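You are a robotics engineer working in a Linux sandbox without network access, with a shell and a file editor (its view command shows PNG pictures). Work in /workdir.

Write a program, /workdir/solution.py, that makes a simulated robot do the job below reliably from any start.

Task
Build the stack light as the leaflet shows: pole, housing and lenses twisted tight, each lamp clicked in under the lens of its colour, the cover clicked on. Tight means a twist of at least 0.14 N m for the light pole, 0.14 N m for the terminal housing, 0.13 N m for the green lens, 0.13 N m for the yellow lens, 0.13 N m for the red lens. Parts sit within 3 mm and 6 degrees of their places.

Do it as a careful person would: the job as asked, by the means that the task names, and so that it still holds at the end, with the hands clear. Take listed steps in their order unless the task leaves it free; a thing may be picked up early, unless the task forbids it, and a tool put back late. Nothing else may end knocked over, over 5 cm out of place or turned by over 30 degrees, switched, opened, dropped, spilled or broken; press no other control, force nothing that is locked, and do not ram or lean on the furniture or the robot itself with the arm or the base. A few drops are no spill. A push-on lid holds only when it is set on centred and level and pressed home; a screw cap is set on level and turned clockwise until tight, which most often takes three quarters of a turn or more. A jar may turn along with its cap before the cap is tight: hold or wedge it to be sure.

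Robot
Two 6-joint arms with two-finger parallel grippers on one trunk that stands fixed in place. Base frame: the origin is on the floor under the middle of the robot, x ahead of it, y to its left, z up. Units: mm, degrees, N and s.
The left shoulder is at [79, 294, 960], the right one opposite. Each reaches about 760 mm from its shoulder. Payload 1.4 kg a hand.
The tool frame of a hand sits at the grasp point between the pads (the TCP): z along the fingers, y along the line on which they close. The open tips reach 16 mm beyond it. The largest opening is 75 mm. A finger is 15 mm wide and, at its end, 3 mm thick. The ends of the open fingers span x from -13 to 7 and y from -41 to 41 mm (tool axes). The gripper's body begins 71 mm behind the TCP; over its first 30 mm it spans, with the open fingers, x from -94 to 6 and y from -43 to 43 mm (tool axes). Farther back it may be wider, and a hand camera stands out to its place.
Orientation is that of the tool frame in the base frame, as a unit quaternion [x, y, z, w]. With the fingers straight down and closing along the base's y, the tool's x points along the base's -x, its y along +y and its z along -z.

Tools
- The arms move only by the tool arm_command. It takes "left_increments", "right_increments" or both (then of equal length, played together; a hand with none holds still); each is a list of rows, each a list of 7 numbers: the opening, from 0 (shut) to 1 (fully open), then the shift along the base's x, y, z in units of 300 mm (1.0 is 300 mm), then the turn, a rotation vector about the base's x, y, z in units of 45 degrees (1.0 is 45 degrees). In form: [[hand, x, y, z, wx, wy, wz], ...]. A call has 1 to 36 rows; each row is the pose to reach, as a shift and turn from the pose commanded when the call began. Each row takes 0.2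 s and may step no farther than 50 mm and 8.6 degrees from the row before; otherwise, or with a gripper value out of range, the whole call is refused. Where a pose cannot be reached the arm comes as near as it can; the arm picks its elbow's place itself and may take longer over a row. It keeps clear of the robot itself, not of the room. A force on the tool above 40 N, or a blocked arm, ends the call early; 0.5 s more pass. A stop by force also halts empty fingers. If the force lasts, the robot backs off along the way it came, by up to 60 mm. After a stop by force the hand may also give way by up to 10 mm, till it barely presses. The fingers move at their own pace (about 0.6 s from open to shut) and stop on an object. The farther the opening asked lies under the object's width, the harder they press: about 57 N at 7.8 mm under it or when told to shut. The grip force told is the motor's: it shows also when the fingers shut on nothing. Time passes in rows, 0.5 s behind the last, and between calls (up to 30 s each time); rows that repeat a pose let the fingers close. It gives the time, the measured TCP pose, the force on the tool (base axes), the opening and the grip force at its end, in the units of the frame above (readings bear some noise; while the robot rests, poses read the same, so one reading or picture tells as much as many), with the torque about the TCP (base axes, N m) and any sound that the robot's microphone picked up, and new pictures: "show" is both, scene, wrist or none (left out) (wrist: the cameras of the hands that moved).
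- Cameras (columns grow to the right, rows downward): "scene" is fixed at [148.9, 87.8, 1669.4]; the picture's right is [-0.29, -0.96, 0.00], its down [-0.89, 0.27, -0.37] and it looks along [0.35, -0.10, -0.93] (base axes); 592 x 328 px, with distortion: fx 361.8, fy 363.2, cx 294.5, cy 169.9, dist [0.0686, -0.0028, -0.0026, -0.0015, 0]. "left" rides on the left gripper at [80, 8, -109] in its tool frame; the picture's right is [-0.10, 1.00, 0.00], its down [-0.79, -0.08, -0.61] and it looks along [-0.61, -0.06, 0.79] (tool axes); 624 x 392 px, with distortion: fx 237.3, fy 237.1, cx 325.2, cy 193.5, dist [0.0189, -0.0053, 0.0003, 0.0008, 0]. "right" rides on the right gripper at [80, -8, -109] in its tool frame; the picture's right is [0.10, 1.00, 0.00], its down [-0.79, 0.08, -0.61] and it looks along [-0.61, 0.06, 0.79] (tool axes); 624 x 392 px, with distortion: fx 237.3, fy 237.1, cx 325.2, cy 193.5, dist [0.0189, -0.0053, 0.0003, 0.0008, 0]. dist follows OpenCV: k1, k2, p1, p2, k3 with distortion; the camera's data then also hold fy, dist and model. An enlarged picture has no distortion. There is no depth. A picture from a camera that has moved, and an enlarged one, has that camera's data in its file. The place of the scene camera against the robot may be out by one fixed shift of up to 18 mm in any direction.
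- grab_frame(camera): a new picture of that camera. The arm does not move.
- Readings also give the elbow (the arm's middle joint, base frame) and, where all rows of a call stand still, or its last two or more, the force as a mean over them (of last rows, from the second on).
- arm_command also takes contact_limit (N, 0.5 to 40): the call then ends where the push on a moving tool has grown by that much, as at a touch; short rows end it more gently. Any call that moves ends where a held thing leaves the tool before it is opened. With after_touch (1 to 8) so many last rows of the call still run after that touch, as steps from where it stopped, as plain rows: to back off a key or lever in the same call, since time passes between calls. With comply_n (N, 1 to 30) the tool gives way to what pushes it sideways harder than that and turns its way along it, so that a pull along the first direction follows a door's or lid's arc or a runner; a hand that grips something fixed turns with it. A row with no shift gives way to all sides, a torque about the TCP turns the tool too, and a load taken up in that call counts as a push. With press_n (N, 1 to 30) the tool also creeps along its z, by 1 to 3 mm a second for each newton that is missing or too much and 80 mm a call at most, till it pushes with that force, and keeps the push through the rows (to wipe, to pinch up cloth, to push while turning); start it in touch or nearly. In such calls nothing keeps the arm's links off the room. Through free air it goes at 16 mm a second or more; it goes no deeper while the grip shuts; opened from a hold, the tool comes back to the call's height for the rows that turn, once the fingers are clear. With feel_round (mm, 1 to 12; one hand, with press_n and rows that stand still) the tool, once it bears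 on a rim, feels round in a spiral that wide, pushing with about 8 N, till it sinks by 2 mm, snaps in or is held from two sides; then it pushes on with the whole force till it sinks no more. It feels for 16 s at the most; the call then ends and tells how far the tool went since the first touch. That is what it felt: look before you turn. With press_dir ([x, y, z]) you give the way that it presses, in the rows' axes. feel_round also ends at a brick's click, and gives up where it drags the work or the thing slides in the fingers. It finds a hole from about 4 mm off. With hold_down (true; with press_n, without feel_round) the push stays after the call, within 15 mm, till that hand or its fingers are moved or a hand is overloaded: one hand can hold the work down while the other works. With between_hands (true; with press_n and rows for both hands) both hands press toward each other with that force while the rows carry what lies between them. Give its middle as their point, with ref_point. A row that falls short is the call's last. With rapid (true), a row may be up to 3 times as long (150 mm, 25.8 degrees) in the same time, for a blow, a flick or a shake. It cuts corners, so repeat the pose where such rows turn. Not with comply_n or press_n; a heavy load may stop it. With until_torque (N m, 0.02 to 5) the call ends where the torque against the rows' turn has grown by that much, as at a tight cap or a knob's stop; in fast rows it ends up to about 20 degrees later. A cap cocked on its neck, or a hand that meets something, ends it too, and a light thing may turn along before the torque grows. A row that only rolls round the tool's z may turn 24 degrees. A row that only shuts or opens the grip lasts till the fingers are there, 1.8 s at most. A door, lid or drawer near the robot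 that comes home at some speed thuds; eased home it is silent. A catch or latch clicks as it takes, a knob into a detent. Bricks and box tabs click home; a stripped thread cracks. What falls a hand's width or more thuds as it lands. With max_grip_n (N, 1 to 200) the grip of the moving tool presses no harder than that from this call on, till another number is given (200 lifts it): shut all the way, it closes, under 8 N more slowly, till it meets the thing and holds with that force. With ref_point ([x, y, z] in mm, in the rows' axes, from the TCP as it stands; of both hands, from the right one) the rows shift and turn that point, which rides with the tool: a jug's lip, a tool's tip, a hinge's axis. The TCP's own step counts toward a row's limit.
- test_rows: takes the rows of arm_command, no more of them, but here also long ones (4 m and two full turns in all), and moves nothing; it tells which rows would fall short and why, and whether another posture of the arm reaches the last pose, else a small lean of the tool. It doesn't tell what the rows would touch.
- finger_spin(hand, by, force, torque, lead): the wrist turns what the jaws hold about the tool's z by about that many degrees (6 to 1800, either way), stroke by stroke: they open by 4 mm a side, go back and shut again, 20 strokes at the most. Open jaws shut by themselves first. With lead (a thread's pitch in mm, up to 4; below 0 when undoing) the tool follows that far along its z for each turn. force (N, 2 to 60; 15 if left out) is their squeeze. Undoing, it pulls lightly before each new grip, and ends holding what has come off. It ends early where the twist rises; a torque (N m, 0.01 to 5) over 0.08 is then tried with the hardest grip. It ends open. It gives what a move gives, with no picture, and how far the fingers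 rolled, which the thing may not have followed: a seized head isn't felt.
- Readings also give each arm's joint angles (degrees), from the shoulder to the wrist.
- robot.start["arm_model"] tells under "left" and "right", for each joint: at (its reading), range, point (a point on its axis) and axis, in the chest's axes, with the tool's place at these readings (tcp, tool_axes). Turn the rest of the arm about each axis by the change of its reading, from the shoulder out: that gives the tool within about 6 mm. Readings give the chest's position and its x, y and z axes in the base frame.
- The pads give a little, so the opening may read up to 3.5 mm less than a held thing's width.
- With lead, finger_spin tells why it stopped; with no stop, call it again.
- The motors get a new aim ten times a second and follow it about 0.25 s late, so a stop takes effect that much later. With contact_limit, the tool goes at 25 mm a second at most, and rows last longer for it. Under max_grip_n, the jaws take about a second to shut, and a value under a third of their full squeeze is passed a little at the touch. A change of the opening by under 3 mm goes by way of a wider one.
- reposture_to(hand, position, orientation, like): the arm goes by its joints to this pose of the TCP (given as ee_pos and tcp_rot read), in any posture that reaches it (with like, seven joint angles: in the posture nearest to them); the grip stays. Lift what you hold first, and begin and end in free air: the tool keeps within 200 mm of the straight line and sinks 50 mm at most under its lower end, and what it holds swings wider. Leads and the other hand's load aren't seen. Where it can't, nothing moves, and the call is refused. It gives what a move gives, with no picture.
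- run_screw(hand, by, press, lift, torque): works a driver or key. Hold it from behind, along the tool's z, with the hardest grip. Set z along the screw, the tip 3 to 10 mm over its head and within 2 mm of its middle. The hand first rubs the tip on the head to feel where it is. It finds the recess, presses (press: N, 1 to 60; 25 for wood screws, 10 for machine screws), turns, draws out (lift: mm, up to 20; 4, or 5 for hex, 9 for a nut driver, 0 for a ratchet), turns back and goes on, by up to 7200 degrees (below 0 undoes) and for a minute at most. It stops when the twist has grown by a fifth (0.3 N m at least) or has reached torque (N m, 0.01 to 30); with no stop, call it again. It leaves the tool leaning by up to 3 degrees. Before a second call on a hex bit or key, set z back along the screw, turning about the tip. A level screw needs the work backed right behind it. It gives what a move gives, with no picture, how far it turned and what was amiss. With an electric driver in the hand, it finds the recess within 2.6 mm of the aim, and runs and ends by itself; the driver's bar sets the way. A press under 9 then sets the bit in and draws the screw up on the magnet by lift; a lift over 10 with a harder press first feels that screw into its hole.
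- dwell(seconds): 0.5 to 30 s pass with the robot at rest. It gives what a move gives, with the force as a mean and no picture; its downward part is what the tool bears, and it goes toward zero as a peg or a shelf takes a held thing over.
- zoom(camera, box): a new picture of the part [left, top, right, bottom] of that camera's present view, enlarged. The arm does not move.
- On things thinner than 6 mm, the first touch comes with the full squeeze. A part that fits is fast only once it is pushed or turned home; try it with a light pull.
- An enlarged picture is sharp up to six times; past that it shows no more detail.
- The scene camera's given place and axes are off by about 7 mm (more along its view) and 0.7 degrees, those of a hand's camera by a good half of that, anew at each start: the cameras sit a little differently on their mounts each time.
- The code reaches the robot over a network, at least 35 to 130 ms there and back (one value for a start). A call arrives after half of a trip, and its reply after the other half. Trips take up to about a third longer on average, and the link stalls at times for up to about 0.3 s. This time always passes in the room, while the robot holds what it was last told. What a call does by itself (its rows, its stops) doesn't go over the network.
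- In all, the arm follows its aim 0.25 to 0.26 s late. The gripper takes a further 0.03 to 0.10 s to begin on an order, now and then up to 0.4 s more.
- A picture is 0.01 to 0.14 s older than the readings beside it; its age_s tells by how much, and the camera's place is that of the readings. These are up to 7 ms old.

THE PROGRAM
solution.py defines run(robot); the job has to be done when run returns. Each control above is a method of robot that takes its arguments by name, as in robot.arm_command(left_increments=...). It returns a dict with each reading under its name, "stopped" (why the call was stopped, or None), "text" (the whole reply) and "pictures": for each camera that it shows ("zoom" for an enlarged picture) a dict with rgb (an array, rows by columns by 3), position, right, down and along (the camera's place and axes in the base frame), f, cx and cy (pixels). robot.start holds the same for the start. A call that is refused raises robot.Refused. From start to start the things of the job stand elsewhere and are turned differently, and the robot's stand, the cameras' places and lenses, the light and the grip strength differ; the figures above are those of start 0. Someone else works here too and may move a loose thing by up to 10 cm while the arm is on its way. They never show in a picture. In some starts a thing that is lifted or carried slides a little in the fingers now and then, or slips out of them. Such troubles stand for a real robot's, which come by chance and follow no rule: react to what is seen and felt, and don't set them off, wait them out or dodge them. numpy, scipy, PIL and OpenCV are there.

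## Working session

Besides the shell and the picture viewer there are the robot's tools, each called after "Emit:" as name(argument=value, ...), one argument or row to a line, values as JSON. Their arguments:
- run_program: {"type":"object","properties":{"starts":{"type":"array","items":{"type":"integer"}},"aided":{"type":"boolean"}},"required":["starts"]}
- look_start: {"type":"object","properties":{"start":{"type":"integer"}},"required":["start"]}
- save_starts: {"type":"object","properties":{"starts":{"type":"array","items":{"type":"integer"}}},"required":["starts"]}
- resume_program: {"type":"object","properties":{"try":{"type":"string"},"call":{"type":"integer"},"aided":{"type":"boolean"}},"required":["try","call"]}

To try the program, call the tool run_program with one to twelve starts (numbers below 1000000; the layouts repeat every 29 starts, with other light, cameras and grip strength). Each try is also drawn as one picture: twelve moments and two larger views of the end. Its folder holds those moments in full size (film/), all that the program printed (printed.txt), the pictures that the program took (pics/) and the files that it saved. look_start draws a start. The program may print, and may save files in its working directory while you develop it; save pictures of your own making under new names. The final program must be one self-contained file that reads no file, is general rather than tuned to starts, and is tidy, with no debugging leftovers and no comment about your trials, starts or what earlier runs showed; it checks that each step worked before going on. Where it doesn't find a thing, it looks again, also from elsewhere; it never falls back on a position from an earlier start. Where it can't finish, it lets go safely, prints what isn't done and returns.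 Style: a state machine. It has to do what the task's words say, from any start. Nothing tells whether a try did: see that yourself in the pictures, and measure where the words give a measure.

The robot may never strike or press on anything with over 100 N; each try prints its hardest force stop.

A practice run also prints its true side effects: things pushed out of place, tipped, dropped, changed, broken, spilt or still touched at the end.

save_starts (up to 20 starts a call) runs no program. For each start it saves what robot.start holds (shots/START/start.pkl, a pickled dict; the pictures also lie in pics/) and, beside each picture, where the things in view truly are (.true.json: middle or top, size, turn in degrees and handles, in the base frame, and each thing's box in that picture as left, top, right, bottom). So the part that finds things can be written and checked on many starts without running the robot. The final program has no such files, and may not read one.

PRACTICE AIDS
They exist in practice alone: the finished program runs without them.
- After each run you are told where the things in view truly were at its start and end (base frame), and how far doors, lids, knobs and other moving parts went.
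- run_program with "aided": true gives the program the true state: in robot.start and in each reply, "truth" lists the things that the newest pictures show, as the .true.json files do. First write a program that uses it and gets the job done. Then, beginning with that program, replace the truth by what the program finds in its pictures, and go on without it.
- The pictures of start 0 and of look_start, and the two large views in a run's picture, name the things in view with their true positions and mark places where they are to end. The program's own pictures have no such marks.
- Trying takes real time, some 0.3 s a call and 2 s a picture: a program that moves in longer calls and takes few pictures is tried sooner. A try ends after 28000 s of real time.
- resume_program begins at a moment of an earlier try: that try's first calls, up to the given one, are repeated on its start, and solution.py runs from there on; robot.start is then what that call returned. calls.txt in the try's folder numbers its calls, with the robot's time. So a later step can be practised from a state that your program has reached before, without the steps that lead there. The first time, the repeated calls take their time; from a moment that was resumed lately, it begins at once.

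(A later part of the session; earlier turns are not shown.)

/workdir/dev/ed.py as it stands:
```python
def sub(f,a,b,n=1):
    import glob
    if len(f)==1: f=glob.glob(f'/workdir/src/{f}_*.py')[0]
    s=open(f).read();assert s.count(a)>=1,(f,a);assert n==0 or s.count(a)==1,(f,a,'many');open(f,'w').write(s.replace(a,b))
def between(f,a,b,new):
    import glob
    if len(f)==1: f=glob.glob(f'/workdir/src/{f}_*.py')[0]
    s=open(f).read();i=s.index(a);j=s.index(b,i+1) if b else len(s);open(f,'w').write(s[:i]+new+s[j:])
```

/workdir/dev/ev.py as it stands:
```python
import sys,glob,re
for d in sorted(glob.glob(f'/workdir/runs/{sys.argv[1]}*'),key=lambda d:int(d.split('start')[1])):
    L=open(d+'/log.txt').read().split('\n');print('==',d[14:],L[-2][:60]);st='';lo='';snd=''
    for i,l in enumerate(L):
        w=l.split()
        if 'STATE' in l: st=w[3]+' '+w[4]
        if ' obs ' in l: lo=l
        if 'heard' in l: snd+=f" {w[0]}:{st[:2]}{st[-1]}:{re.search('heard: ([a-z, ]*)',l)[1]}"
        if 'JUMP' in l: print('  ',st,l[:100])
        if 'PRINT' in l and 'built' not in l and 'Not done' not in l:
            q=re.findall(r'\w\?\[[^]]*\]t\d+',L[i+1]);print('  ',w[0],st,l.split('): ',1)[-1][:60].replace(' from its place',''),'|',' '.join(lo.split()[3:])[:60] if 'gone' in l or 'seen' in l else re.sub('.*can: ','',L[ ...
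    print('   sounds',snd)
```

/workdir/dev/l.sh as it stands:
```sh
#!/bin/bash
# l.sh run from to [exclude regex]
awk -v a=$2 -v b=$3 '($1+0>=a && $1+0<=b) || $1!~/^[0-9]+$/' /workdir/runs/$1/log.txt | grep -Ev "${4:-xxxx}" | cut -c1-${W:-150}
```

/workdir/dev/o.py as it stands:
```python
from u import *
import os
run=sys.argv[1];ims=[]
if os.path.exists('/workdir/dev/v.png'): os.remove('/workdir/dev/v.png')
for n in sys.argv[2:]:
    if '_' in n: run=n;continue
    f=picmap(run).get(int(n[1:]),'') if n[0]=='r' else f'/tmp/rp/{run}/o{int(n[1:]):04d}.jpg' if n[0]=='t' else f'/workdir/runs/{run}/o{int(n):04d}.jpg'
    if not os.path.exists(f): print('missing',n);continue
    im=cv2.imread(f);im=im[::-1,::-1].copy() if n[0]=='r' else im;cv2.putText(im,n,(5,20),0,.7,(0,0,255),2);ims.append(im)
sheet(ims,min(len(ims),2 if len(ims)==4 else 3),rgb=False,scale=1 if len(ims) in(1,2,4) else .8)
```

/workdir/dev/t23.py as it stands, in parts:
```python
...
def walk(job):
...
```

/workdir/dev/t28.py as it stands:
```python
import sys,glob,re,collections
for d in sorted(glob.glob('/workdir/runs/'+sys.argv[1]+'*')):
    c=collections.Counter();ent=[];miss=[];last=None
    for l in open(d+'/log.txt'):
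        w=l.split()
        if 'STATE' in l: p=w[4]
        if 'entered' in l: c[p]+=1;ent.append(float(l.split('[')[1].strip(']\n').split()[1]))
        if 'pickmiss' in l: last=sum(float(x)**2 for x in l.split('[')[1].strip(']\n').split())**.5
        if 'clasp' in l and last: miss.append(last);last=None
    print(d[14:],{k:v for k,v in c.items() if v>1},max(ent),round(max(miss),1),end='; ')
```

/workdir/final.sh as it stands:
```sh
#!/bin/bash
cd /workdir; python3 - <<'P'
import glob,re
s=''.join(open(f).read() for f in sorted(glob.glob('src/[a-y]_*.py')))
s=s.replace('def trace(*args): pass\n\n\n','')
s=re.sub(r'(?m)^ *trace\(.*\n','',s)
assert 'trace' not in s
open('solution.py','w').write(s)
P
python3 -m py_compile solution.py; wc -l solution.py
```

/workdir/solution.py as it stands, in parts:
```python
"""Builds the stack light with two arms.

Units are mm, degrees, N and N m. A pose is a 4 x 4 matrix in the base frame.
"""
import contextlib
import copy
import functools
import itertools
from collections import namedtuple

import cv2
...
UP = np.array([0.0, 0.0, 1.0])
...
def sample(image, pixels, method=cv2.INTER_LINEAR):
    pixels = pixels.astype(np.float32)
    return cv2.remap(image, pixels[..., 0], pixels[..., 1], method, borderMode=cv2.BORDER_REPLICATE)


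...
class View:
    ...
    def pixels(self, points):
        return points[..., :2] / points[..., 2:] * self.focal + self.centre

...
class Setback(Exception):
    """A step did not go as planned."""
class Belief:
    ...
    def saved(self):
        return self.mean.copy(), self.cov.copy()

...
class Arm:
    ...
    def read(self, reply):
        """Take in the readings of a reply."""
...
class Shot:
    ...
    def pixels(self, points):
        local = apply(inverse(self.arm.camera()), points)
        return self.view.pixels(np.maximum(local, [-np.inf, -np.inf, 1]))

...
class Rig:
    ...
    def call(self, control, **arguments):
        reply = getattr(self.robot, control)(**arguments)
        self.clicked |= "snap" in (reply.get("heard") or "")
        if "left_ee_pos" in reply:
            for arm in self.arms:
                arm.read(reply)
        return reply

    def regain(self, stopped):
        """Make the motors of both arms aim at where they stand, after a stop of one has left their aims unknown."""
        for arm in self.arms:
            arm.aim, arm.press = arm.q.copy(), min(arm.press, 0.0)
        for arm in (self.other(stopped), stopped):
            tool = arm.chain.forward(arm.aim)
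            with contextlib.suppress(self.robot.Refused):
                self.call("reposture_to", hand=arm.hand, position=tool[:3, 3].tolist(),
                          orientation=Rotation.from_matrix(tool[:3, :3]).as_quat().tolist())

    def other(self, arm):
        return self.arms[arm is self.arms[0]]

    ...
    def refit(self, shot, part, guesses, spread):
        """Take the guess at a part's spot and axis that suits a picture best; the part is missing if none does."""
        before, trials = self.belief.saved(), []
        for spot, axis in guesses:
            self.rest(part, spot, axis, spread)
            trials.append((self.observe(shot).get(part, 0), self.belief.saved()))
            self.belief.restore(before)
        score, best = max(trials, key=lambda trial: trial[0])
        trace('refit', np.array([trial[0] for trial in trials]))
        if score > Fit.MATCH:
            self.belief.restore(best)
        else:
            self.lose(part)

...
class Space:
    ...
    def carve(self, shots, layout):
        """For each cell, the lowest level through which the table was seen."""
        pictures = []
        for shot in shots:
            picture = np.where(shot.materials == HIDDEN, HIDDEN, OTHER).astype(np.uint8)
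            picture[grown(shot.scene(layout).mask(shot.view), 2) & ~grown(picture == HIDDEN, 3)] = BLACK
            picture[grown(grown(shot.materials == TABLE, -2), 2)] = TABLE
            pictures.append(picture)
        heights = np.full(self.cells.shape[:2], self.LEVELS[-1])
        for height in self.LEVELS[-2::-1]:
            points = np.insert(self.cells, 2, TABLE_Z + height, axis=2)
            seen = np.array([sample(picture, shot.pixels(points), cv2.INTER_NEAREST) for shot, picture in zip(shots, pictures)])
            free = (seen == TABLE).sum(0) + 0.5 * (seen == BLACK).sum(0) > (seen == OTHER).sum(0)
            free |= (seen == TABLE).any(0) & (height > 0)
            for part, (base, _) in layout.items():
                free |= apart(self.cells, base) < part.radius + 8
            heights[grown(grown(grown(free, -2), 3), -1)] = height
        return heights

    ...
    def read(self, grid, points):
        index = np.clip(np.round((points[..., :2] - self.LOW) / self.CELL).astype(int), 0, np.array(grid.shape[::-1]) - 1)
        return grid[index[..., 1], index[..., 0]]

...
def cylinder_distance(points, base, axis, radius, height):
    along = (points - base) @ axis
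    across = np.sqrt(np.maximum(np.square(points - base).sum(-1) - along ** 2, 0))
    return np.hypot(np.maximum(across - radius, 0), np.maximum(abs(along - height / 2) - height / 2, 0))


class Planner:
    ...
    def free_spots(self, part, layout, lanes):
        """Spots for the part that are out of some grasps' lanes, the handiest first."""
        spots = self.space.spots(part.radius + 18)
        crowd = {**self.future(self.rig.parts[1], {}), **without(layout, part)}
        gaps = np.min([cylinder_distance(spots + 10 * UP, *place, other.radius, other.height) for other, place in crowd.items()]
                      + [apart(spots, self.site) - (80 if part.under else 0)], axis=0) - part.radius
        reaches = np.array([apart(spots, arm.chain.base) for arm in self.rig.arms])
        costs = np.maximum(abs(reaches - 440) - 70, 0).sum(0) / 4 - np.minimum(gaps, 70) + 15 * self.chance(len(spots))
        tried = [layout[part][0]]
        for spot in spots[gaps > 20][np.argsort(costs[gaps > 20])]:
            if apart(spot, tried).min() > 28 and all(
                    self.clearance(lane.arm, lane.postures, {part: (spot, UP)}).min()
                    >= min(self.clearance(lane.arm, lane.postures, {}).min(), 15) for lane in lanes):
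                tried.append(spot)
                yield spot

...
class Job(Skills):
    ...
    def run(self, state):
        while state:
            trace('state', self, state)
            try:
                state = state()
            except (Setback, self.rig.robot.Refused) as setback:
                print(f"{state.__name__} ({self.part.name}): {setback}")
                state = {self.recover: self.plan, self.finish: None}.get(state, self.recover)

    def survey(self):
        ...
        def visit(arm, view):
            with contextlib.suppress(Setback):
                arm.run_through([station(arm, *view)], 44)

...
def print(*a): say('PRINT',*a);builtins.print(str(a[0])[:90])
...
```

Emit:
run_program(
  starts=[242,243,244,245,246,247,249,250,252,254,255,267],
)

```text
start 242: the program ran to its end; ended at 1612 s after 799 calls; force stops 0; side effects: none; picture: runs/033_start242/film.png
truly, at the start (base frame, mm): light foot middle [482.0, -27.0, 754.0], turned 52.0 degrees; light pole middle [620.0, 30.0, 769.0], turned 177.0 degrees; terminal housing middle [446.0, 218.0, 760.0], turned 177.0 degrees; green lamp insert middle [352.0, 36.0, 757.0], turned 122.0 degrees; green lens middle [366.0, -60.0, 766.0], turned -89.0 degrees; yellow lamp insert middle [412.0, 98.0, 757.0], turned -66.0 degrees; yellow lens middle [220.0, 7.0, 766.0], turned 78.0 degrees; red lamp insert middle [673.0, -215.0, 757.0], turned 2.0 degrees; red lens middle [656.0, -125.0, 766.0], turned -60.0 degrees; top cover middle [539.0, 95.0, 747.0], turned 101.0 degrees; guard post middle [222.0, 249.0, 755.0], turned -45.0 degrees; lamp holder middle [488.0, -184.0, 747.0], turned -45.0 degrees; guard post middle [169.0, 292.0, 755.0], turned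 -45.0 degrees; guard post middle [117.0, 336.0, 755.0], turned -45.0 degrees
truly, at the end (base frame, mm): light foot middle [312.0, 144.0, 754.0], turned -58.0 degrees; light pole middle [312.0, 144.0, 790.0], turned 55.0 degrees; terminal housing middle [312.0, 144.0, 830.0], turned 67.0 degrees; green lens middle [312.0, 144.0, 871.0], turned 127.0 degrees; yellow lens middle [312.0, 144.0, 917.0], turned -115.0 degrees; red lens middle [312.0, 144.0, 963.0], turned 177.0 degrees; top cover middle [312.0, 144.0, 991.0], turned 93.0 degrees; guard post middle [222.0, 249.0, 755.0], turned -45.0 degrees; guard post middle [169.0, 292.0, 755.0], turned -45.0 degrees; guard post middle [117.0, 336.0, 755.0], turned -45.0 degrees; lamp holder middle [488.0, -184.0, 747.0], turned -45.0 degrees
The stack light is built.

start 243: the program ran to its end; ended at 1612 s after 778 calls; force stops 0; side effects: none; picture: runs/033_start243/film.png
truly, at the start (base frame, mm): light foot middle [445.0, -4.0, 754.0], turned -144.0 degrees; light pole middle [286.0, -112.0, 769.0], turned 138.0 degrees; terminal housing middle [422.0, 119.0, 760.0], turned 70.0 degrees; green lamp insert middle [613.0, -6.0, 757.0], turned -128.0 degrees; green lens middle [746.0, -255.0, 766.0], turned -101.0 degrees; yellow lamp insert middle [588.0, -318.0, 757.0], turned -159.0 degrees; yellow lens middle [659.0, -85.0, 766.0], turned 179.0 degrees; red lamp insert middle [511.0, 50.0, 757.0], turned 176.0 degrees; red lens middle [331.0, -66.0, 766.0], turned -129.0 degrees; top cover middle [299.0, 69.0, 747.0], turned -70.0 degrees; guard post middle [257.0, 213.0, 755.0], turned -45.0 degrees; guard post middle [205.0, 257.0, 755.0], turned -45.0 degrees;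 lamp holder middle [523.0, -219.0, 747.0], turned -45.0 degrees; guard post middle [152.0, 301.0, 755.0], turned -45.0 degrees; stack light leaflet middle [674.0, 256.0, 873.0], turned -41.0 degrees
truly, at the end (base frame, mm): light foot middle [370.0, 196.0, 754.0], turned 142.0 degrees; light pole middle [370.0, 196.0, 790.0], turned 156.0 degrees; terminal housing middle [370.0, 196.0, 830.0], turned -16.0 degrees; green lens middle [370.0, 196.0, 871.0], turned 178.0 degrees; yellow lens middle [370.0, 196.0, 917.0], turned 77.0 degrees; red lens middle [370.0, 196.0, 963.0], turned 150.0 degrees; top cover middle [370.0, 196.0, 991.0], turned -33.0 degrees; guard post middle [205.0, 257.0, 755.0], turned -45.0 degrees; guard post middle [257.0, 213.0, 755.0], turned -45.0 degrees; guard post middle [152.0, 301.0, 755.0], turned -45.0 degrees; lamp holder middle [523.0, -219.0, 747.0], turned -45.0 degrees; bench guard leaflet middle [215.0, 696.0, 873.0], turned -45.0 degrees; stack light leaflet middle [674.0, 256.0, 873.0], turned -41.0 degrees
pick (light pole): the light pole has moved
pick (light pole): the light pole has moved
pick (green lens): the green lens is gone from its place
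The stack light is built.

start 244: the program ran to its end; ended at 1574 s after 768 calls; force stops 0; side effects: none; picture: runs/033_start244/film.png
truly, at the start (base frame, mm): light foot middle [512.0, 51.0, 754.0], turned -173.0 degrees; light pole middle [355.0, -70.0, 769.0], turned -132.0 degrees; terminal housing middle [409.0, 182.0, 760.0], turned 180.0 degrees; green lamp insert middle [477.0, 158.0, 757.0], turned -125.0 degrees; green lens middle [667.0, -75.0, 766.0], turned 147.0 degrees; yellow lamp insert middle [627.0, -188.0, 757.0], turned -111.0 degrees; yellow lens middle [459.0, 260.0, 766.0], turned 65.0 degrees; red lamp insert middle [489.0, 200.0, 757.0], turned 82.0 degrees; red lens middle [651.0, 104.0, 766.0], turned 72.0 degrees; top cover middle [336.0, 73.0, 747.0], turned -42.0 degrees; guard post middle [222.0, 319.0, 755.0], turned -45.0 degrees; guard post middle [169.0, 363.0, 755.0], turned -45.0 degrees; guard post middle [117.0, 407.0, 755.0], turned -45.0 degrees; lamp holder middle [488.0, -113.0, 747.0], turned -45.0 degrees; stack light leaflet middle [721.0, 271.0, 873.0], turned -43.0 degrees
truly, at the end (base frame, mm): light foot middle [344.0, 292.0, 754.0], turned 107.0 degrees; light pole middle [344.0, 292.0, 790.0], turned 170.0 degrees; terminal housing middle [344.0, 292.0, 830.0], turned 102.0 degrees; green lens middle [344.0, 292.0, 871.0], turned 34.0 degrees; yellow lens middle [344.0, 292.0, 917.0], turned -93.0 degrees; red lens middle [344.0, 292.0, 963.0], turned -26.0 degrees; top cover middle [344.0, 292.0, 991.0], turned -5.0 degrees; guard post middle [222.0, 319.0, 755.0], turned -45.0 degrees; guard post middle [169.0, 363.0, 755.0], turned -45.0 degrees; guard post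 middle [117.0, 407.0, 755.0], turned -45.0 degrees; lamp holder middle [488.0, -113.0, 747.0], turned -45.0 degrees
The stack light is built.

start 245: the program ran to its end; ended at 1487 s after 734 calls; force stops 0; side effects: none; picture: runs/033_start245/film.png
truly, at the start (base frame, mm): light foot middle [515.0, 75.0, 754.0], turned 98.0 degrees; light pole middle [278.0, -68.0, 769.0], turned -95.0 degrees; terminal housing middle [400.0, -28.0, 760.0], turned -57.0 degrees; green lamp insert middle [468.0, -54.0, 757.0], turned 15.0 degrees; green lens middle [332.0, 138.0, 766.0], turned 178.0 degrees; yellow lamp insert middle [531.0, -133.0, 757.0], turned 47.0 degrees; yellow lens middle [443.0, 179.0, 766.0], turned -176.0 degrees; red lamp insert middle [639.0, -169.0, 757.0], turned -49.0 degrees; red lens middle [559.0, -78.0, 766.0], turned -29.0 degrees; top cover middle [384.0, 306.0, 747.0], turned 136.0 degrees; guard post middle [222.0, 249.0, 755.0], turned -45.0 degrees; guard post middle [169.0, 292.0, 755.0], turned -45.0 degrees; guard post middle [117.0, 336.0, 755.0], turned -45.0 degrees; stack light leaflet middle [693.0, 242.0, 873.0], turned -49.0 degrees; lamp holder middle [488.0, -184.0, 747.0], turned -45.0 degrees
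truly, at the end (base frame, mm): light foot middle [325.0, 103.0, 754.0], turned -16.0 degrees; terminal housing middle [325.0, 103.0, 830.0], turned -142.0 degrees; green lens middle [325.0, 103.0, 871.0], turned 7.0 degrees; yellow lens middle [325.0, 103.0, 917.0], turned 26.0 degrees; red lens middle [325.0, 103.0, 963.0], turned -144.0 degrees; top cover middle [325.0, 103.0, 991.0], turned 98.0 degrees; guard post middle [222.0, 249.0, 755.0], turned -45.0 degrees; guard post middle [169.0, 292.0, 755.0], turned -45.0 degrees; guard post middle [117.0, 336.0, 755.0], turned -45.0 degrees; lamp holder middle [488.0, -184.0, 747.0], turned -45.0 degrees
The stack light is built.

start 246: the program ran to its end; ended at 1565 s after 778 calls; force stops 0; side effects: none; picture: runs/033_start246/film.png
truly, at the start (base frame, mm): light foot middle [479.0, -92.0, 754.0], turned 30.0 degrees; light pole middle [457.0, 73.0, 769.0], turned 93.0 degrees; terminal housing middle [329.0, 182.0, 760.0], turned 160.0 degrees; green lamp insert middle [530.0, -6.0, 757.0], turned 80.0 degrees; green lens middle [606.0, -3.0, 766.0], turned 156.0 degrees; yellow lamp insert middle [347.0, -24.0, 757.0], turned 105.0 degrees; yellow lens middle [544.0, 187.0, 766.0], turned -131.0 degrees; red lamp insert middle [369.0, 26.0, 757.0], turned -179.0 degrees; red lens middle [482.0, -259.0, 766.0], turned -84.0 degrees; top cover middle [631.0, 116.0, 747.0], turned -86.0 degrees; guard post middle [470.0, 505.0, 755.0], turned -90.0 degrees; cross rail middle [330.0, 660.0, 755.0], turned -91.0 degrees; lamp holder middle [365.0, -125.0, 747.0], turned -90.0 degrees; cross rail middle [405.0, 660.0, 755.0], turned -91.0 degrees; guard post middle [476.0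, 437.0, 755.0], turned -90.0 degrees; guard post middle [482.0, 369.0, 755.0], turned -90.0 degrees
truly, at the end (base frame, mm): light foot middle [345.0, -285.0, 754.0], turned -94.0 degrees; light pole middle [345.0, -285.0, 790.0], turned -48.0 degrees; terminal housing middle [345.0, -285.0, 830.0], turned 11.0 degrees; green lens middle [345.0, -285.0, 871.0], turned -34.0 degrees; yellow lens middle [345.0, -285.0, 917.0], turned 32.0 degrees; red lens middle [345.0, -285.0, 963.0], turned -178.0 degrees; top cover middle [345.0, -285.0, 991.0], turned 165.0 degrees; guard post middle [482.0, 369.0, 755.0], turned -90.0 degrees; guard post middle [476.0, 437.0, 755.0], turned -90.0 degrees; guard post middle [470.0, 505.0, 755.0], turned -90.0 degrees; lamp holder middle [365.0, -125.0, 747.0], turned -90.0 degrees; cross rail middle [330.0, 660.0, 755.0], turned -91.0 degrees; cross rail middle [405.0, 660.0, 755.0], turned -91.0 degrees
The stack light is built.

start 247: the program ran to its end; ended at 1486 s after 709 calls; force stops 0; side effects: none; picture: runs/033_start247/film.png
truly, at the start (base frame, mm): light foot middle [506.0, -36.0, 754.0], turned -96.0 degrees; light pole middle [393.0, 126.0, 769.0], turned -140.0 degrees; terminal housing middle [476.0, 248.0, 760.0], turned -57.0 degrees; green lamp insert middle [428.0, -110.0, 757.0], turned -74.0 degrees; green lens middle [463.0, -261.0, 766.0], turned -48.0 degrees; yellow lamp insert middle [686.0, -291.0, 757.0], turned 172.0 degrees; yellow lens middle [373.0, 7.0, 766.0], turned -128.0 degrees; red lamp insert middle [323.0, 127.0, 757.0], turned -140.0 degrees; red lens middle [668.0, -186.0, 766.0], turned 18.0 degrees; top cover middle [430.0, 174.0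, 747.0], turned 61.0 degrees; guard post middle [257.0, 213.0, 755.0], turned -45.0 degrees; guard post middle [205.0, 257.0, 755.0], turned -45.0 degrees; guard post middle [152.0, 301.0, 755.0], turned -45.0 degrees; lamp holder middle [523.0, -219.0, 747.0], turned -45.0 degrees
truly, at the end (base frame, mm): light foot middle [332.0, -95.0, 754.0], turned 162.0 degrees; light pole middle [332.0, -95.0, 790.0], turned 97.0 degrees; terminal housing middle [332.0, -95.0, 830.0], turned 160.0 degrees; green lens middle [332.0, -95.0, 871.0], turned -180.0 degrees; yellow lens middle [332.0, -95.0, 917.0], turned 97.0 degrees; red lens middle [332.0, -95.0, 963.0], turned -47.0 degrees; top cover middle [332.0, -95.0, 991.0], turned 47.0 degrees; guard post middle [205.0, 257.0, 755.0], turned -45.0 degrees; guard post middle [257.0, 213.0, 755.0], turned -45.0 degrees; guard post middle [152.0, 301.0, 755.0], turned -45.0 degrees; lamp holder middle [523.0, -219.0, 747.0], turned -45.0 degrees; bench guard leaflet middle [215.0, 696.0, 873.0], turned -45.0 degrees
The stack light is built.

start 249: the program ran to its end; ended at 1408 s after 692 calls; force stops 0; side effects: none; picture: runs/033_start249/film.png
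truly, at the start (base frame, mm): light foot middle [534.0, 46.0, 754.0], turned 135.0 degrees; light pole middle [604.0, 92.0, 769.0], turned -50.0 degrees; terminal housing middle [480.0, 191.0, 760.0], turned -52.0 degrees; green lamp insert middle [446.0, -117.0, 757.0], turned -10.0 degrees; green lens middle [617.0, -8.0, 766.0], turned -37.0 degrees; yellow lamp insert middle [308.0, 45.0, 757.0], turned -94.0 degrees; yellow lens middle [382.0, 174.0, 766.0], turned 87.0 degrees; red lamp insert middle [479.0, 102.0, 757.0], turned -68.0 degrees; red lens middle [570.0, 176.0, 766.0], turned 54.0 degrees; top cover middle [339.0, 328.0, 747.0], turned 152.0 degrees; guard post middle [257.0, 355.0, 755.0], turned -45.0 degrees; guard post middle [205.0, 398.0, 755.0], turned -45.0 degrees; lamp holder middle [523.0, -78.0, 747.0], turned -45.0 degrees; stack light leaflet middle [695.0, 344.0, 873.0], turned -34.0 degrees
truly, at the end (base frame, mm): light foot middle [290.0, 133.0, 754.0], turned 5.0 degrees; terminal housing middle [290.0, 133.0, 830.0], turned -165.0 degrees; green lens middle [290.0, 133.0, 871.0], turned 152.0 degrees; yellow lens middle [290.0, 133.0, 917.0], turned -78.0 degrees; red lens middle [290.0, 133.0, 963.0], turned -82.0 degrees; top cover middle [290.0, 133.0, 991.0], turned 122.0 degrees; guard post middle [257.0, 355.0, 755.0], turned -45.0 degrees; guard post middle [205.0, 398.0, 755.0], turned -45.0 degrees; guard post middle [152.0, 442.0, 755.0], turned -45.0 degrees; stack light leaflet middle [695.0, 344.0, 873.0], turned -34.0 degrees
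The stack light is built.

start 250: the program ran to its end; ended at 1488 s after 724 calls; force stops 0; side effects: none; picture: runs/033_start250/film.png
truly, at the start (base frame, mm): light foot middle [472.0, 106.0, 754.0], turned -8.0 degrees; light pole middle [375.0, -152.0, 769.0], turned -82.0 degrees; terminal housing middle [292.0, 61.0, 760.0], turned -130.0 degrees; green lamp insert middle [606.0, -17.0, 757.0], turned -11.0 degrees; green lens middle [401.0, 8.0, 766.0], turned -136.0 degrees; yellow lamp insert middle [542.0, -105.0, 757.0], turned 35.0 degrees; yellow lens middle [456.0, -63.0, 766.0], turned -131.0 degrees; red lamp insert middle [637.0, 7.0, 757.0], turned 19.0 degrees; red lens middle [530.0, 1.0, 766.0], turned 49.0 degrees; top cover middle [387.0, 200.0, 747.0], turned -160.0 degrees; guard post middle [186.0, 284.0, 755.0], turned -45.0 degrees; stack light leaflet middle [543.0, 304.0, 873.0], turned -47.0 degrees; lamp holder middle [453.0, -149.0, 747.0], turned -45.0 degrees; guard post middle [134.0, 328.0, 755.0], turned -45.0 degrees
truly, at the end (base frame, mm): light foot middle [314.0, -76.0, 754.0], turned -110.0 degrees; light pole middle [314.0, -76.0, 790.0], turned -163.0 degrees; terminal housing middle [314.0, -76.0, 830.0], turned 121.0 degrees; green lens middle [314.0, -76.0, 871.0], turned 95.0 degrees; yellow lens middle [314.0, -76.0, 917.0], turned 101.0 degrees; red lens middle [314.0, -76.0, 963.0], turned -58.0 degrees; top cover middle [314.0, -76.0, 991.0], turned -175.0 degrees; stack light leaflet middle [543.0, 304.0, 873.0], turned -47.0 degrees; guard post middle [186.0, 284.0, 755.0], turned -45.0 degrees; guard post middle [134.0, 328.0, 755.0], turned -45.0 degrees; lamp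 holder middle [453.0, -149.0, 747.0], turned -45.0 degrees
The stack light is built.

start 252: the program ran to its end; ended at 1646 s after 809 calls; force stops 0; side effects: none; picture: runs/033_start252/film.png
truly, at the start (base frame, mm): light foot middle [533.0, 51.0, 754.0], turned -132.0 degrees; light pole middle [398.0, 199.0, 769.0], turned 8.0 degrees; terminal housing middle [559.0, 186.0, 760.0], turned -153.0 degrees; green lamp insert middle [677.0, -92.0, 757.0], turned -158.0 degrees; green lens middle [441.0, -249.0, 766.0], turned 169.0 degrees; yellow lamp insert middle [604.0, -62.0, 757.0], turned 145.0 degrees; yellow lens middle [540.0, 294.0, 766.0], turned 13.0 degrees; red lamp insert middle [524.0, -125.0, 757.0], turned -75.0 degrees; red lens middle [688.0, 11.0, 766.0], turned 17.0 degrees; top cover middle [659.0, 180.0, 747.0], turned -102.0 degrees; lamp holder middle [465.0, -125.0, 747.0], turned -90.0 degrees; guard post middle [582.0, 369.0, 755.0], turned -90.0 degrees; guard post middle [576.0, 437.0, 755.0], turned -90.0 degrees; guard post middle [570.0, 505.0, 755.0], turned -90.0 degrees
truly, at the end (base frame, mm): light foot middle [418.0, 312.0, 754.0], turned 155.0 degrees; terminal housing middle [418.0, 312.0, 830.0], turned 125.0 degrees; green lens middle [418.0, 312.0, 871.0], turned 73.0 degrees; yellow lens middle [418.0, 312.0, 917.0], turned 164.0 degrees; red lens middle [418.0, 312.0, 963.0], turned -107.0 degrees; top cover middle [418.0, 312.0, 991.0], turned -88.0 degrees; guard post middle [582.0, 369.0, 755.0], turned -90.0 degrees; guard post middle [576.0, 437.0, 755.0], turned -90.0 degrees; lamp holder middle [465.0, -125.0, 747.0], turned -90.0 degrees; guard post middle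 [570.0, 505.0, 755.0], turned -90.0 degrees; cross rail middle [430.0, 660.0, 755.0], turned -91.0 degrees
The stack light is built.

start 254: the program ran to its end; ended at 1538 s after 728 calls; force stops 0; side effects: none; picture: runs/033_start254/film.png
truly, at the start (base frame, mm): light foot middle [297.0, 71.0, 754.0], turned -47.0 degrees; light pole middle [396.0, 265.0, 769.0], turned 151.0 degrees; terminal housing middle [393.0, 166.0, 760.0], turned -118.0 degrees; green lamp insert middle [687.0, 20.0, 757.0], turned 98.0 degrees; green lens middle [655.0, -79.0, 766.0], turned -59.0 degrees; yellow lamp insert middle [307.0, -59.0, 757.0], turned -38.0 degrees; yellow lens middle [434.0, 92.0, 766.0], turned -73.0 degrees; red lamp insert middle [544.0, -37.0, 757.0], turned 42.0 degrees; red lens middle [529.0, 73.0, 766.0], turned -133.0 degrees; top cover middle [307.0, 338.0, 747.0], turned -46.0 degrees; lamp holder middle [453.0, -78.0, 747.0], turned -45.0 degrees; guard post middle [186.0, 355.0, 755.0], turned -45.0 degrees; stack light leaflet middle [579.0, 349.0, 873.0], turned -60.0 degrees
truly, at the end (base frame, mm): light foot middle [297.0, 70.0, 754.0], turned -137.0 degrees; light pole middle [297.0, 70.0, 790.0], turned 11.0 degrees; terminal housing middle [297.0, 70.0, 830.0], turned 132.0 degrees; green lens middle [297.0, 70.0, 871.0], turned 178.0 degrees; yellow lens middle [297.0, 70.0, 917.0], turned 134.0 degrees; red lens middle [297.0, 70.0, 963.0], turned 94.0 degrees; top cover middle [297.0, 70.0, 991.0], turned -56.0 degrees; guard post middle [186.0, 355.0, 755.0], turned -45.0 degrees; stack light leaflet middle [579.0, 349.0, 873.0], turned -60.0 degrees; lamp holder middle [453.0, -78.0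, 747.0], turned -45.0 degrees
pick (top cover): the top cover is gone from its place
The stack light is built.

start 255: the program ran to its end; ended at 1437 s after 717 calls; force stops 0; side effects: none; picture: runs/033_start255/film.png
truly, at the start (base frame, mm): light foot middle [579.0, -66.0, 754.0], turned -129.0 degrees; light pole middle [340.0, 111.0, 769.0], turned 157.0 degrees; terminal housing middle [444.0, -23.0, 760.0], turned 69.0 degrees; green lamp insert middle [549.0, 14.0, 757.0], turned 177.0 degrees; green lens middle [711.0, -190.0, 766.0], turned -137.0 degrees; yellow lamp insert middle [318.0, -18.0, 757.0], turned -34.0 degrees; yellow lens middle [420.0, 232.0, 766.0], turned -54.0 degrees; red lamp insert middle [482.0, 180.0, 757.0], turned -29.0 degrees; red lens middle [375.0, -132.0, 766.0], turned -30.0 degrees; top cover middle [268.0, 178.0, 747.0], turned -116.0 degrees; guard post middle [222.0, 249.0, 755.0], turned -45.0 degrees; guard post middle [169.0, 292.0, 755.0], turned -45.0 degrees; lamp holder middle [488.0, -184.0, 747.0], turned -45.0 degrees; guard post middle [117.0, 336.0, 755.0], turned -45.0 degrees; stack light leaflet middle [735.0, 195.0, 873.0], turned -45.0 degrees
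truly, at the end (base frame, mm): light foot middle [392.0, 352.0, 754.0], turned 132.0 degrees; light pole middle [392.0, 352.0, 790.0], turned 93.0 degrees; terminal housing middle [392.0, 352.0, 830.0], turned 24.0 degrees; green lens middle [392.0, 352.0, 871.0], turned 134.0 degrees; yellow lens middle [392.0, 352.0, 917.0], turned -174.0 degrees; red lens middle [392.0, 352.0, 963.0], turned -82.0 degrees; top cover middle [392.0, 352.0, 991.0], turned -42.0 degrees; guard post middle [222.0, 249.0, 755.0], turned -45.0 degrees; guard post middle [169.0, 292.0, 755.0], turned -45.0 degrees; guard post middle [117.0, 336.0, 755.0], turned -45.0 degrees; lamp holder middle [488.0, -184.0, 747.0], turned -45.0 degrees
The stack light is built.

start 267: the program ran to its end; ended at 1670 s after 809 calls; force stops 0; side effects: none; picture: runs/033_start267/film.png
truly, at the start (base frame, mm): light foot middle [563.0, 25.0, 754.0], turned -101.0 degrees; light pole middle [415.0, -50.0, 769.0], turned 88.0 degrees; terminal housing middle [417.0, 162.0, 760.0], turned -160.0 degrees; green lamp insert middle [348.0, -45.0, 757.0], turned -61.0 degrees; green lens middle [480.0, 98.0, 766.0], turned 151.0 degrees; yellow lamp insert middle [457.0, -32.0, 757.0], turned -57.0 degrees; yellow lens middle [270.0, -7.0, 766.0], turned -124.0 degrees; red lamp insert middle [346.0, 37.0, 757.0], turned 60.0 degrees; red lens middle [583.0, -140.0, 766.0], turned -108.0 degrees; top cover middle [325.0, 226.0, 747.0], turned -143.0 degrees; guard post middle [222.0, 249.0, 755.0], turned -45.0 degrees; guard post middle [169.0, 292.0, 755.0], turned -45.0 degrees; guard post middle [117.0, 336.0, 755.0], turned -45.0 degrees; stack light leaflet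 middle [674.0, 227.0, 873.0], turned -51.0 degrees; lamp holder middle [488.0, -184.0, 747.0], turned -45.0 degrees
truly, at the end (base frame, mm): light foot middle [285.0, 121.0, 754.0], turned 84.0 degrees; terminal housing middle [285.0, 121.0, 830.0], turned 90.0 degrees; green lens middle [285.0, 121.0, 871.0], turned -27.0 degrees; yellow lens middle [285.0, 121.0, 917.0], turned 126.0 degrees; red lens middle [285.0, 121.0, 963.0], turned 159.0 degrees; top cover middle [285.0, 121.0, 991.0], turned -155.0 degrees; guard post middle [222.0, 249.0, 755.0], turned -45.0 degrees; guard post middle [169.0, 292.0, 755.0], turned -45.0 degrees; guard post middle [117.0, 336.0, 755.0], turned -45.0 degrees; lamp holder middle [488.0, -184.0, 747.0], turned -45.0 degrees; stack light leaflet middle [674.0, 227.0, 873.0], turned -51.0 degrees
pick (light foot): the light foot is gone from its place
The stack light is built.
```

```bash
cd /workdir/dev; python3 ev.py 033 | cut -c1-150; python3 t27.py 033 | sed 's/idle.*|//' | cut -c1-80; python3 t28.py 033 2>&1 | tail -20 | sed 's/033_start//g'
```

```text
== 033_start242 799 1612s real 1410.02 cpu 115.05
   set_on G 407 831s JUMP green lens 0.75 0.99 [ 0.48 -0.08  0.06 -0.03  0.    0.02]
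   sounds  381:prg:snap 484:pry:snap 660:ser:snap 791:seC:snap
== 033_start243 778 1612s real 1417.92 cpu 136.41
   pick P 66 146s JUMP light pole 0.14 0.7 [-12.4  -11.77  -0.01   0.    -0.     0.  ]
   66 pick P the light pole has moved | 
   pick P 69 153s JUMP light pole 0.09 0.84 [12.57 12.2   0.   -0.    0.   -0.  ]
   70 pick P the light pole has moved | 
   twist P 136 285s JUMP light pole 0.71 0.87 [-0.05  0.03 -0.58  0.01  0.02  0.  ]
   429 pick G the green lens is gone | left x1.0 G0.00 y0.83 Y0.91 r1.00 R0.85
   sounds  389:seg:snap 573:pry:snap 676:ser:snap 770:seC:snap
== 033_start244 768 1574s real 1350.72 cpu 106.14
   sounds  378:seg:snap 548:sey:snap 637:ser:snap 760:seC:snap
== 033_start245 734 1487s real 1316.27 cpu 108.55
   sounds  392:seg:snap 509:sey:snap 631:ser:snap 727:prC:snap
== 033_start246 778 1565s real 1380.17 cpu 111.77
   sounds  370:seg:snap 511:sey:snap 645:ser:snap 771:prC:snap
== 033_start247 709 1486s real 1336.52 cpu 113.33
   set_on r 579 1216s JUMP red lamp 0.2 0.91 [-0.06 -0.   -0.1   0.    0.   -0.  ]
   sounds  361:seg:snap 481:pry:snap 581:prr:snap 701:seC:snap
== 033_start249 692 1408s real 1266.54 cpu 113.77
   sounds  374:seg:snap 486:sey:snap 598:prr:snap 684:seC:snap
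== 033_start250 724 1488s real 1332.2 cpu 116.7
   twist H 348 737s JUMP terminal housing 0.72 0.87 [ 0.11  0.13  0.54 -0.   -0.03  0.  ]
   sounds  389:prg:snap 482:pry:snap 605:prr:snap 717:prC:snap
== 033_start252 809 1646s real 1460.49 cpu 118.96
   sounds  399:seg:snap 527:sey:snap 653:ser:snap 802:prC:snap
== 033_start254 728 1538s real 1361.4 cpu 113.78
   684 pick C the top cover is gone | left x1.0 C0.00
   sounds  398:prg:snap 496:sey:snap 603:ser:snap 720:seC:snap
== 033_start255 717 1437s real 1281.58 cpu 106.16
   set_down G 416 857s JUMP green lens 0.53 0.96 [ 0.78  0.01 -3.3   0.    0.   -0.  ]
   sounds  391:prg:snap 507:pry:snap 613:ser:snap 710:prC:snap
== 033_start267 809 1670s real 1475.71 cpu 131.71
   42 pick F the light foot is gone | left x1.0 F0.00 y1.00 R1.00
   sounds  437:seg:snap 546:sey:snap 678:ser:snap 801:seC:snap
242  tq [0.5  0.6  0.62 0.62 0.64] off [3. 2. 4. 5. 5.]
243  tq [0.56 0.56 0.44 0.57 0.65] off [2. 4. 8. 5. 9.]
244  tq [0.46 0.56 0.54 0.65 0.54] off [3. 4. 5. 7. 5.]
245  tq [0.57 0.5  0.57 0.49 0.61] off [3. 4. 4. 6. 7.]
246  tq [0.51 0.48 0.63 0.54 0.58] off [5. 5. 9. 9. 8.]
247  tq [0.53 0.49 0.6  0.62 0.6 ] off [3. 5. 5. 5. 6.]
249  tq [0.56 0.53 0.53 0.58 0.55] off [3. 4. 5. 4. 4.]
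250  tq [0.52 0.48 0.59 0.54 0.55] off [4. 6. 9. 9. 7.]
252  tq [0.57 0.56 0.48 0.62 0.58] off [3. 3. 5. 5. 3.]
254  tq [0.44 0.5  0.62 0.72 0.66] off [4. 5. 5. 5. 5.]
255  tq [0.52 0.43 0.5  0.57 0.48] off [4. 6. 5. 8. 7.]
267  tq [0.61 0.62 0.49 0.58 0.55] off [3. 4. 7. 7. 8.]
242 {} 0.94 12.8; 243 {} 0.84 2.3; 244 {} 0.96 3.5; 245 {} 0.85 1.8; 246 {} 0.98 2.4; 247 {} 0.76 3.2; 249 {} 1.21 2.0; 250 {'r': 2} 0.8 2.3; 252 {} 0.65 2.2; 254 {} 0.95 2.1; 255 {} 1.08 2.1; 267 {'r': 2} 1.37 2.2; 
```

```bash
cd /workdir/dev; W=130 ./l.sh 033_start243 60 76 'settle' | head -30; python3 o.py 033_start243 65 66 69 70 2>&1 | tail -3
```

```text
60 137s obs left x1.0 P0.88 R0.82
61 137s obs left x2.7 P0.90 R0.80
61 137s pickmiss [ 3.84  0.93 71.99]
63 140s obs left x2.7 P0.90 R0.84
63 140s pickmiss [ 0.47  1.41 49.71]
66 146s obs left x2.9 P0.14 R0.78
66 146s obs left x2.9 P0.70 R0.74
66 146s JUMP light pole 0.14 0.7 [-12.4  -11.77  -0.01   0.    -0.     0.  ]
66 146s PRINT pick (light pole): the light pole has moved
66 146s STATE recover P  
67 150s STATE plan P  
67 150s STATE fetch P  
67 150s STATE pick P P left t64>64 [435. -15. 740.   0.   0.   1.] 
69 153s obs left x1.0 P0.09 R0.87
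69 153s obs left x1.0 P0.84 R0.86
69 153s JUMP light pole 0.09 0.84 [12.57 12.2   0.   -0.    0.   -0.  ]
70 153s obs left x1.7 P0.82 R0.86
70 153s PRINT pick (light pole): the light pole has moved
70 153s STATE recover P  
70 153s STATE plan P  
70 153s STATE fetch P  
70 153s STATE pick P P left t33>33 None 
72 156s obs left x1.0 P0.93 R0.83
73 156s obs left x2.7 P0.97 R0.70
73 156s pickmiss [ 1.39 -0.86 70.42]
75 159s obs left x2.7 P0.91 R0.80
75 159s pickmiss [ 0.22 -0.55 51.55]
missing 65
```

View /workdir/dev/v.png

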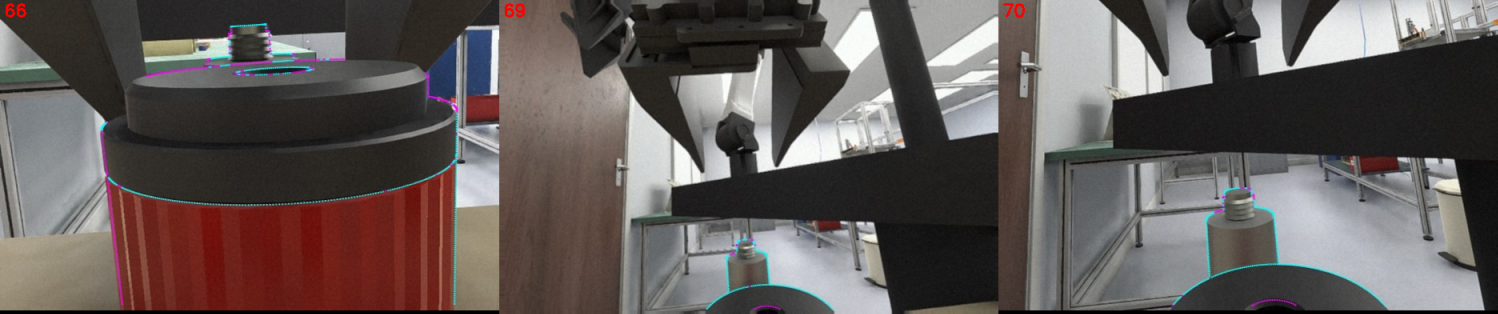

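```bash
cd /workdir/dev; python3 - <<'E'
from ed import *
sub('e','''        reply = getattr(self.robot, control)(**arguments)
''','''        try:
            reply = getattr(self.robot, control)(**arguments)
        except self.robot.Refused as refusal:
            raise Setback(str(refusal)) from refusal
''')
sub('e','contextlib.suppress(self.robot.Refused)','contextlib.suppress(Setback)')
sub('h','except (Setback, self.rig.robot.Refused) as setback:','except Setback as setback:')
sub('a','''"""Builds the stack light with two arms.

''','''"""Builds the stack light with two arms.

The hands' cameras find the parts and keep a running estimate of where they and the soft arms truly are.
One hand sets each part on while the other watches from the side. The state machine is Job, at the end:

    survey -> plan -> fetch -> pick -> set_on -> twist or press -> plan -> ... -> finish
                                    -> set_down -> plan
    plan -> search, if a part is missing; any setback -> recover -> plan, then put_back if a part is still held

''')
E
cd ..; ./final.sh; awk 'length($0)>125 {print NR": "length($0)}' solution.py; grep -nEi "trace|debug|truth|open\(|pickle|todo|earlier|trial|\bruns?\b" solution.py | cut -c1-170; python3 - <<'E'
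import ast,re
s=open('/workdir/solution.py').read();t=ast.parse(s)
names=[n.name for n in ast.walk(t) if isinstance(n,(ast.FunctionDef,ast.ClassDef))]+[x.id for n in t.body if isinstance(n,ast.Assign) for y in n.targets for x in ast.walk(y) if isinstance(x,ast.Name)]+[a.asname or a.name for n in t.body if isinstance(n,(ast.Import,ast.ImportFrom)) for a in n.names]
print('unused',[n for n in set(names) if len(re.findall(r'\b'+n+r'\b',s))<2])
for f in ast.walk(t):
    if isinstance(f,ast.FunctionDef):
        st={n.id for n in ast.walk(f) if isinstance(n,ast.Name) and isinstance(n.ctx,ast.Store)}|{a.arg for a in f.args.args};ld={n.id for n in ast.walk(f) if isinstance(n,ast.Name) and isinstance(n.ctx,ast.Load)}
        if st-ld-{'_','self'}: print(f.name,st-ld-{'_','self'})
E
```

```text
2078 solution.py
1290: 128
1607: 128
375:    run = np.diff(profile[:, :2], axis=0)
376:    offset = -run[:, 1] * profile[:-1, 0] - run[:, 0] * (height - profile[:-1, 1])
380:        below, above = (run[k, 1] * distance * np.cos(angle) + offset[k] > 0 for k in (i - 1, i))
384:        count = int(np.hypot(*run[i]) / step + 0.7)
385:        if count and abs(offset[i]) < run[i, 1] * distance:
386:            cosine = -offset[i] / (run[i, 1] * distance)
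387:            along = profile[i, :2] + run[i] * (np.arange(count)[:, None] + 0.5) / count
391:                tangents.append(np.tile(run[i, 0] * out + run[i, 1] * axis, (count, 1)))
691:        """Run on from the first posture of a path, one a row, leading each joint by what its friction makes it lag."""
867:    def run(self, view):
1181:        before, trials = self.belief.saved(), []
1184:            trials.append((self.observe(shot).get(part, 0), self.belief.saved()))
1186:        score, best = max(trials, key=lambda trial: trial[0])
1219:        scores = Fit(self.belief, state, outline).run(shot.view)
1258:        return Fit(self.belief, lambda: self.belief[arm.hand, "mount"].copy(), outline).run(shot.view).get(0, 0)
1531:        earlier = self.rig.parts[:self.rig.parts.index(part)]
1532:        return {**layout, **{each: (self.seat(each), UP) for each in earlier}}
1838:    def run(self, state):
2076:def run(robot):
2078:    job.run(job.survey)
unused ['__getitem__', '__len__']
```

```bash
cd /workdir/dev; python3 - <<'E'
from ed import *
sub('f','''            seen = np.array([sample(picture, shot.pixels(points), cv2.INTER_NEAREST) for shot, picture in zip(shots, pictures)])
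''','''            seen = np.array([sample(picture, shot.pixels(points), cv2.INTER_NEAREST)
                             for shot, picture in zip(shots, pictures)])
''')
sub('g','''cylinder_distance(spots + 10 * UP, *place, other.radius, other.height) for other, place in crowd.items()]''','''cylinder_distance(spots + 10 * UP, *at, other.radius, other.height) for other, at in crowd.items()]''')
sub('e','before, trials = self.belief.saved(), []','before, fits = self.belief.saved(), []')
sub('e','trials.append((self.observe','fits.append((self.observe')
sub('e','score, best = max(trials, key=lambda trial: trial[0])','score, best = max(fits, key=lambda fit: fit[0])')
sub('e',"[trial[0] for trial in trials]","[fit[0] for fit in fits]")
E
cd ..; ./final.sh; cp solution.py dev/final034.py; md5sum solution.py
```

```text
2079 solution.py
287474fbf3b7c5e7006f3a7bd8512896  solution.py
```

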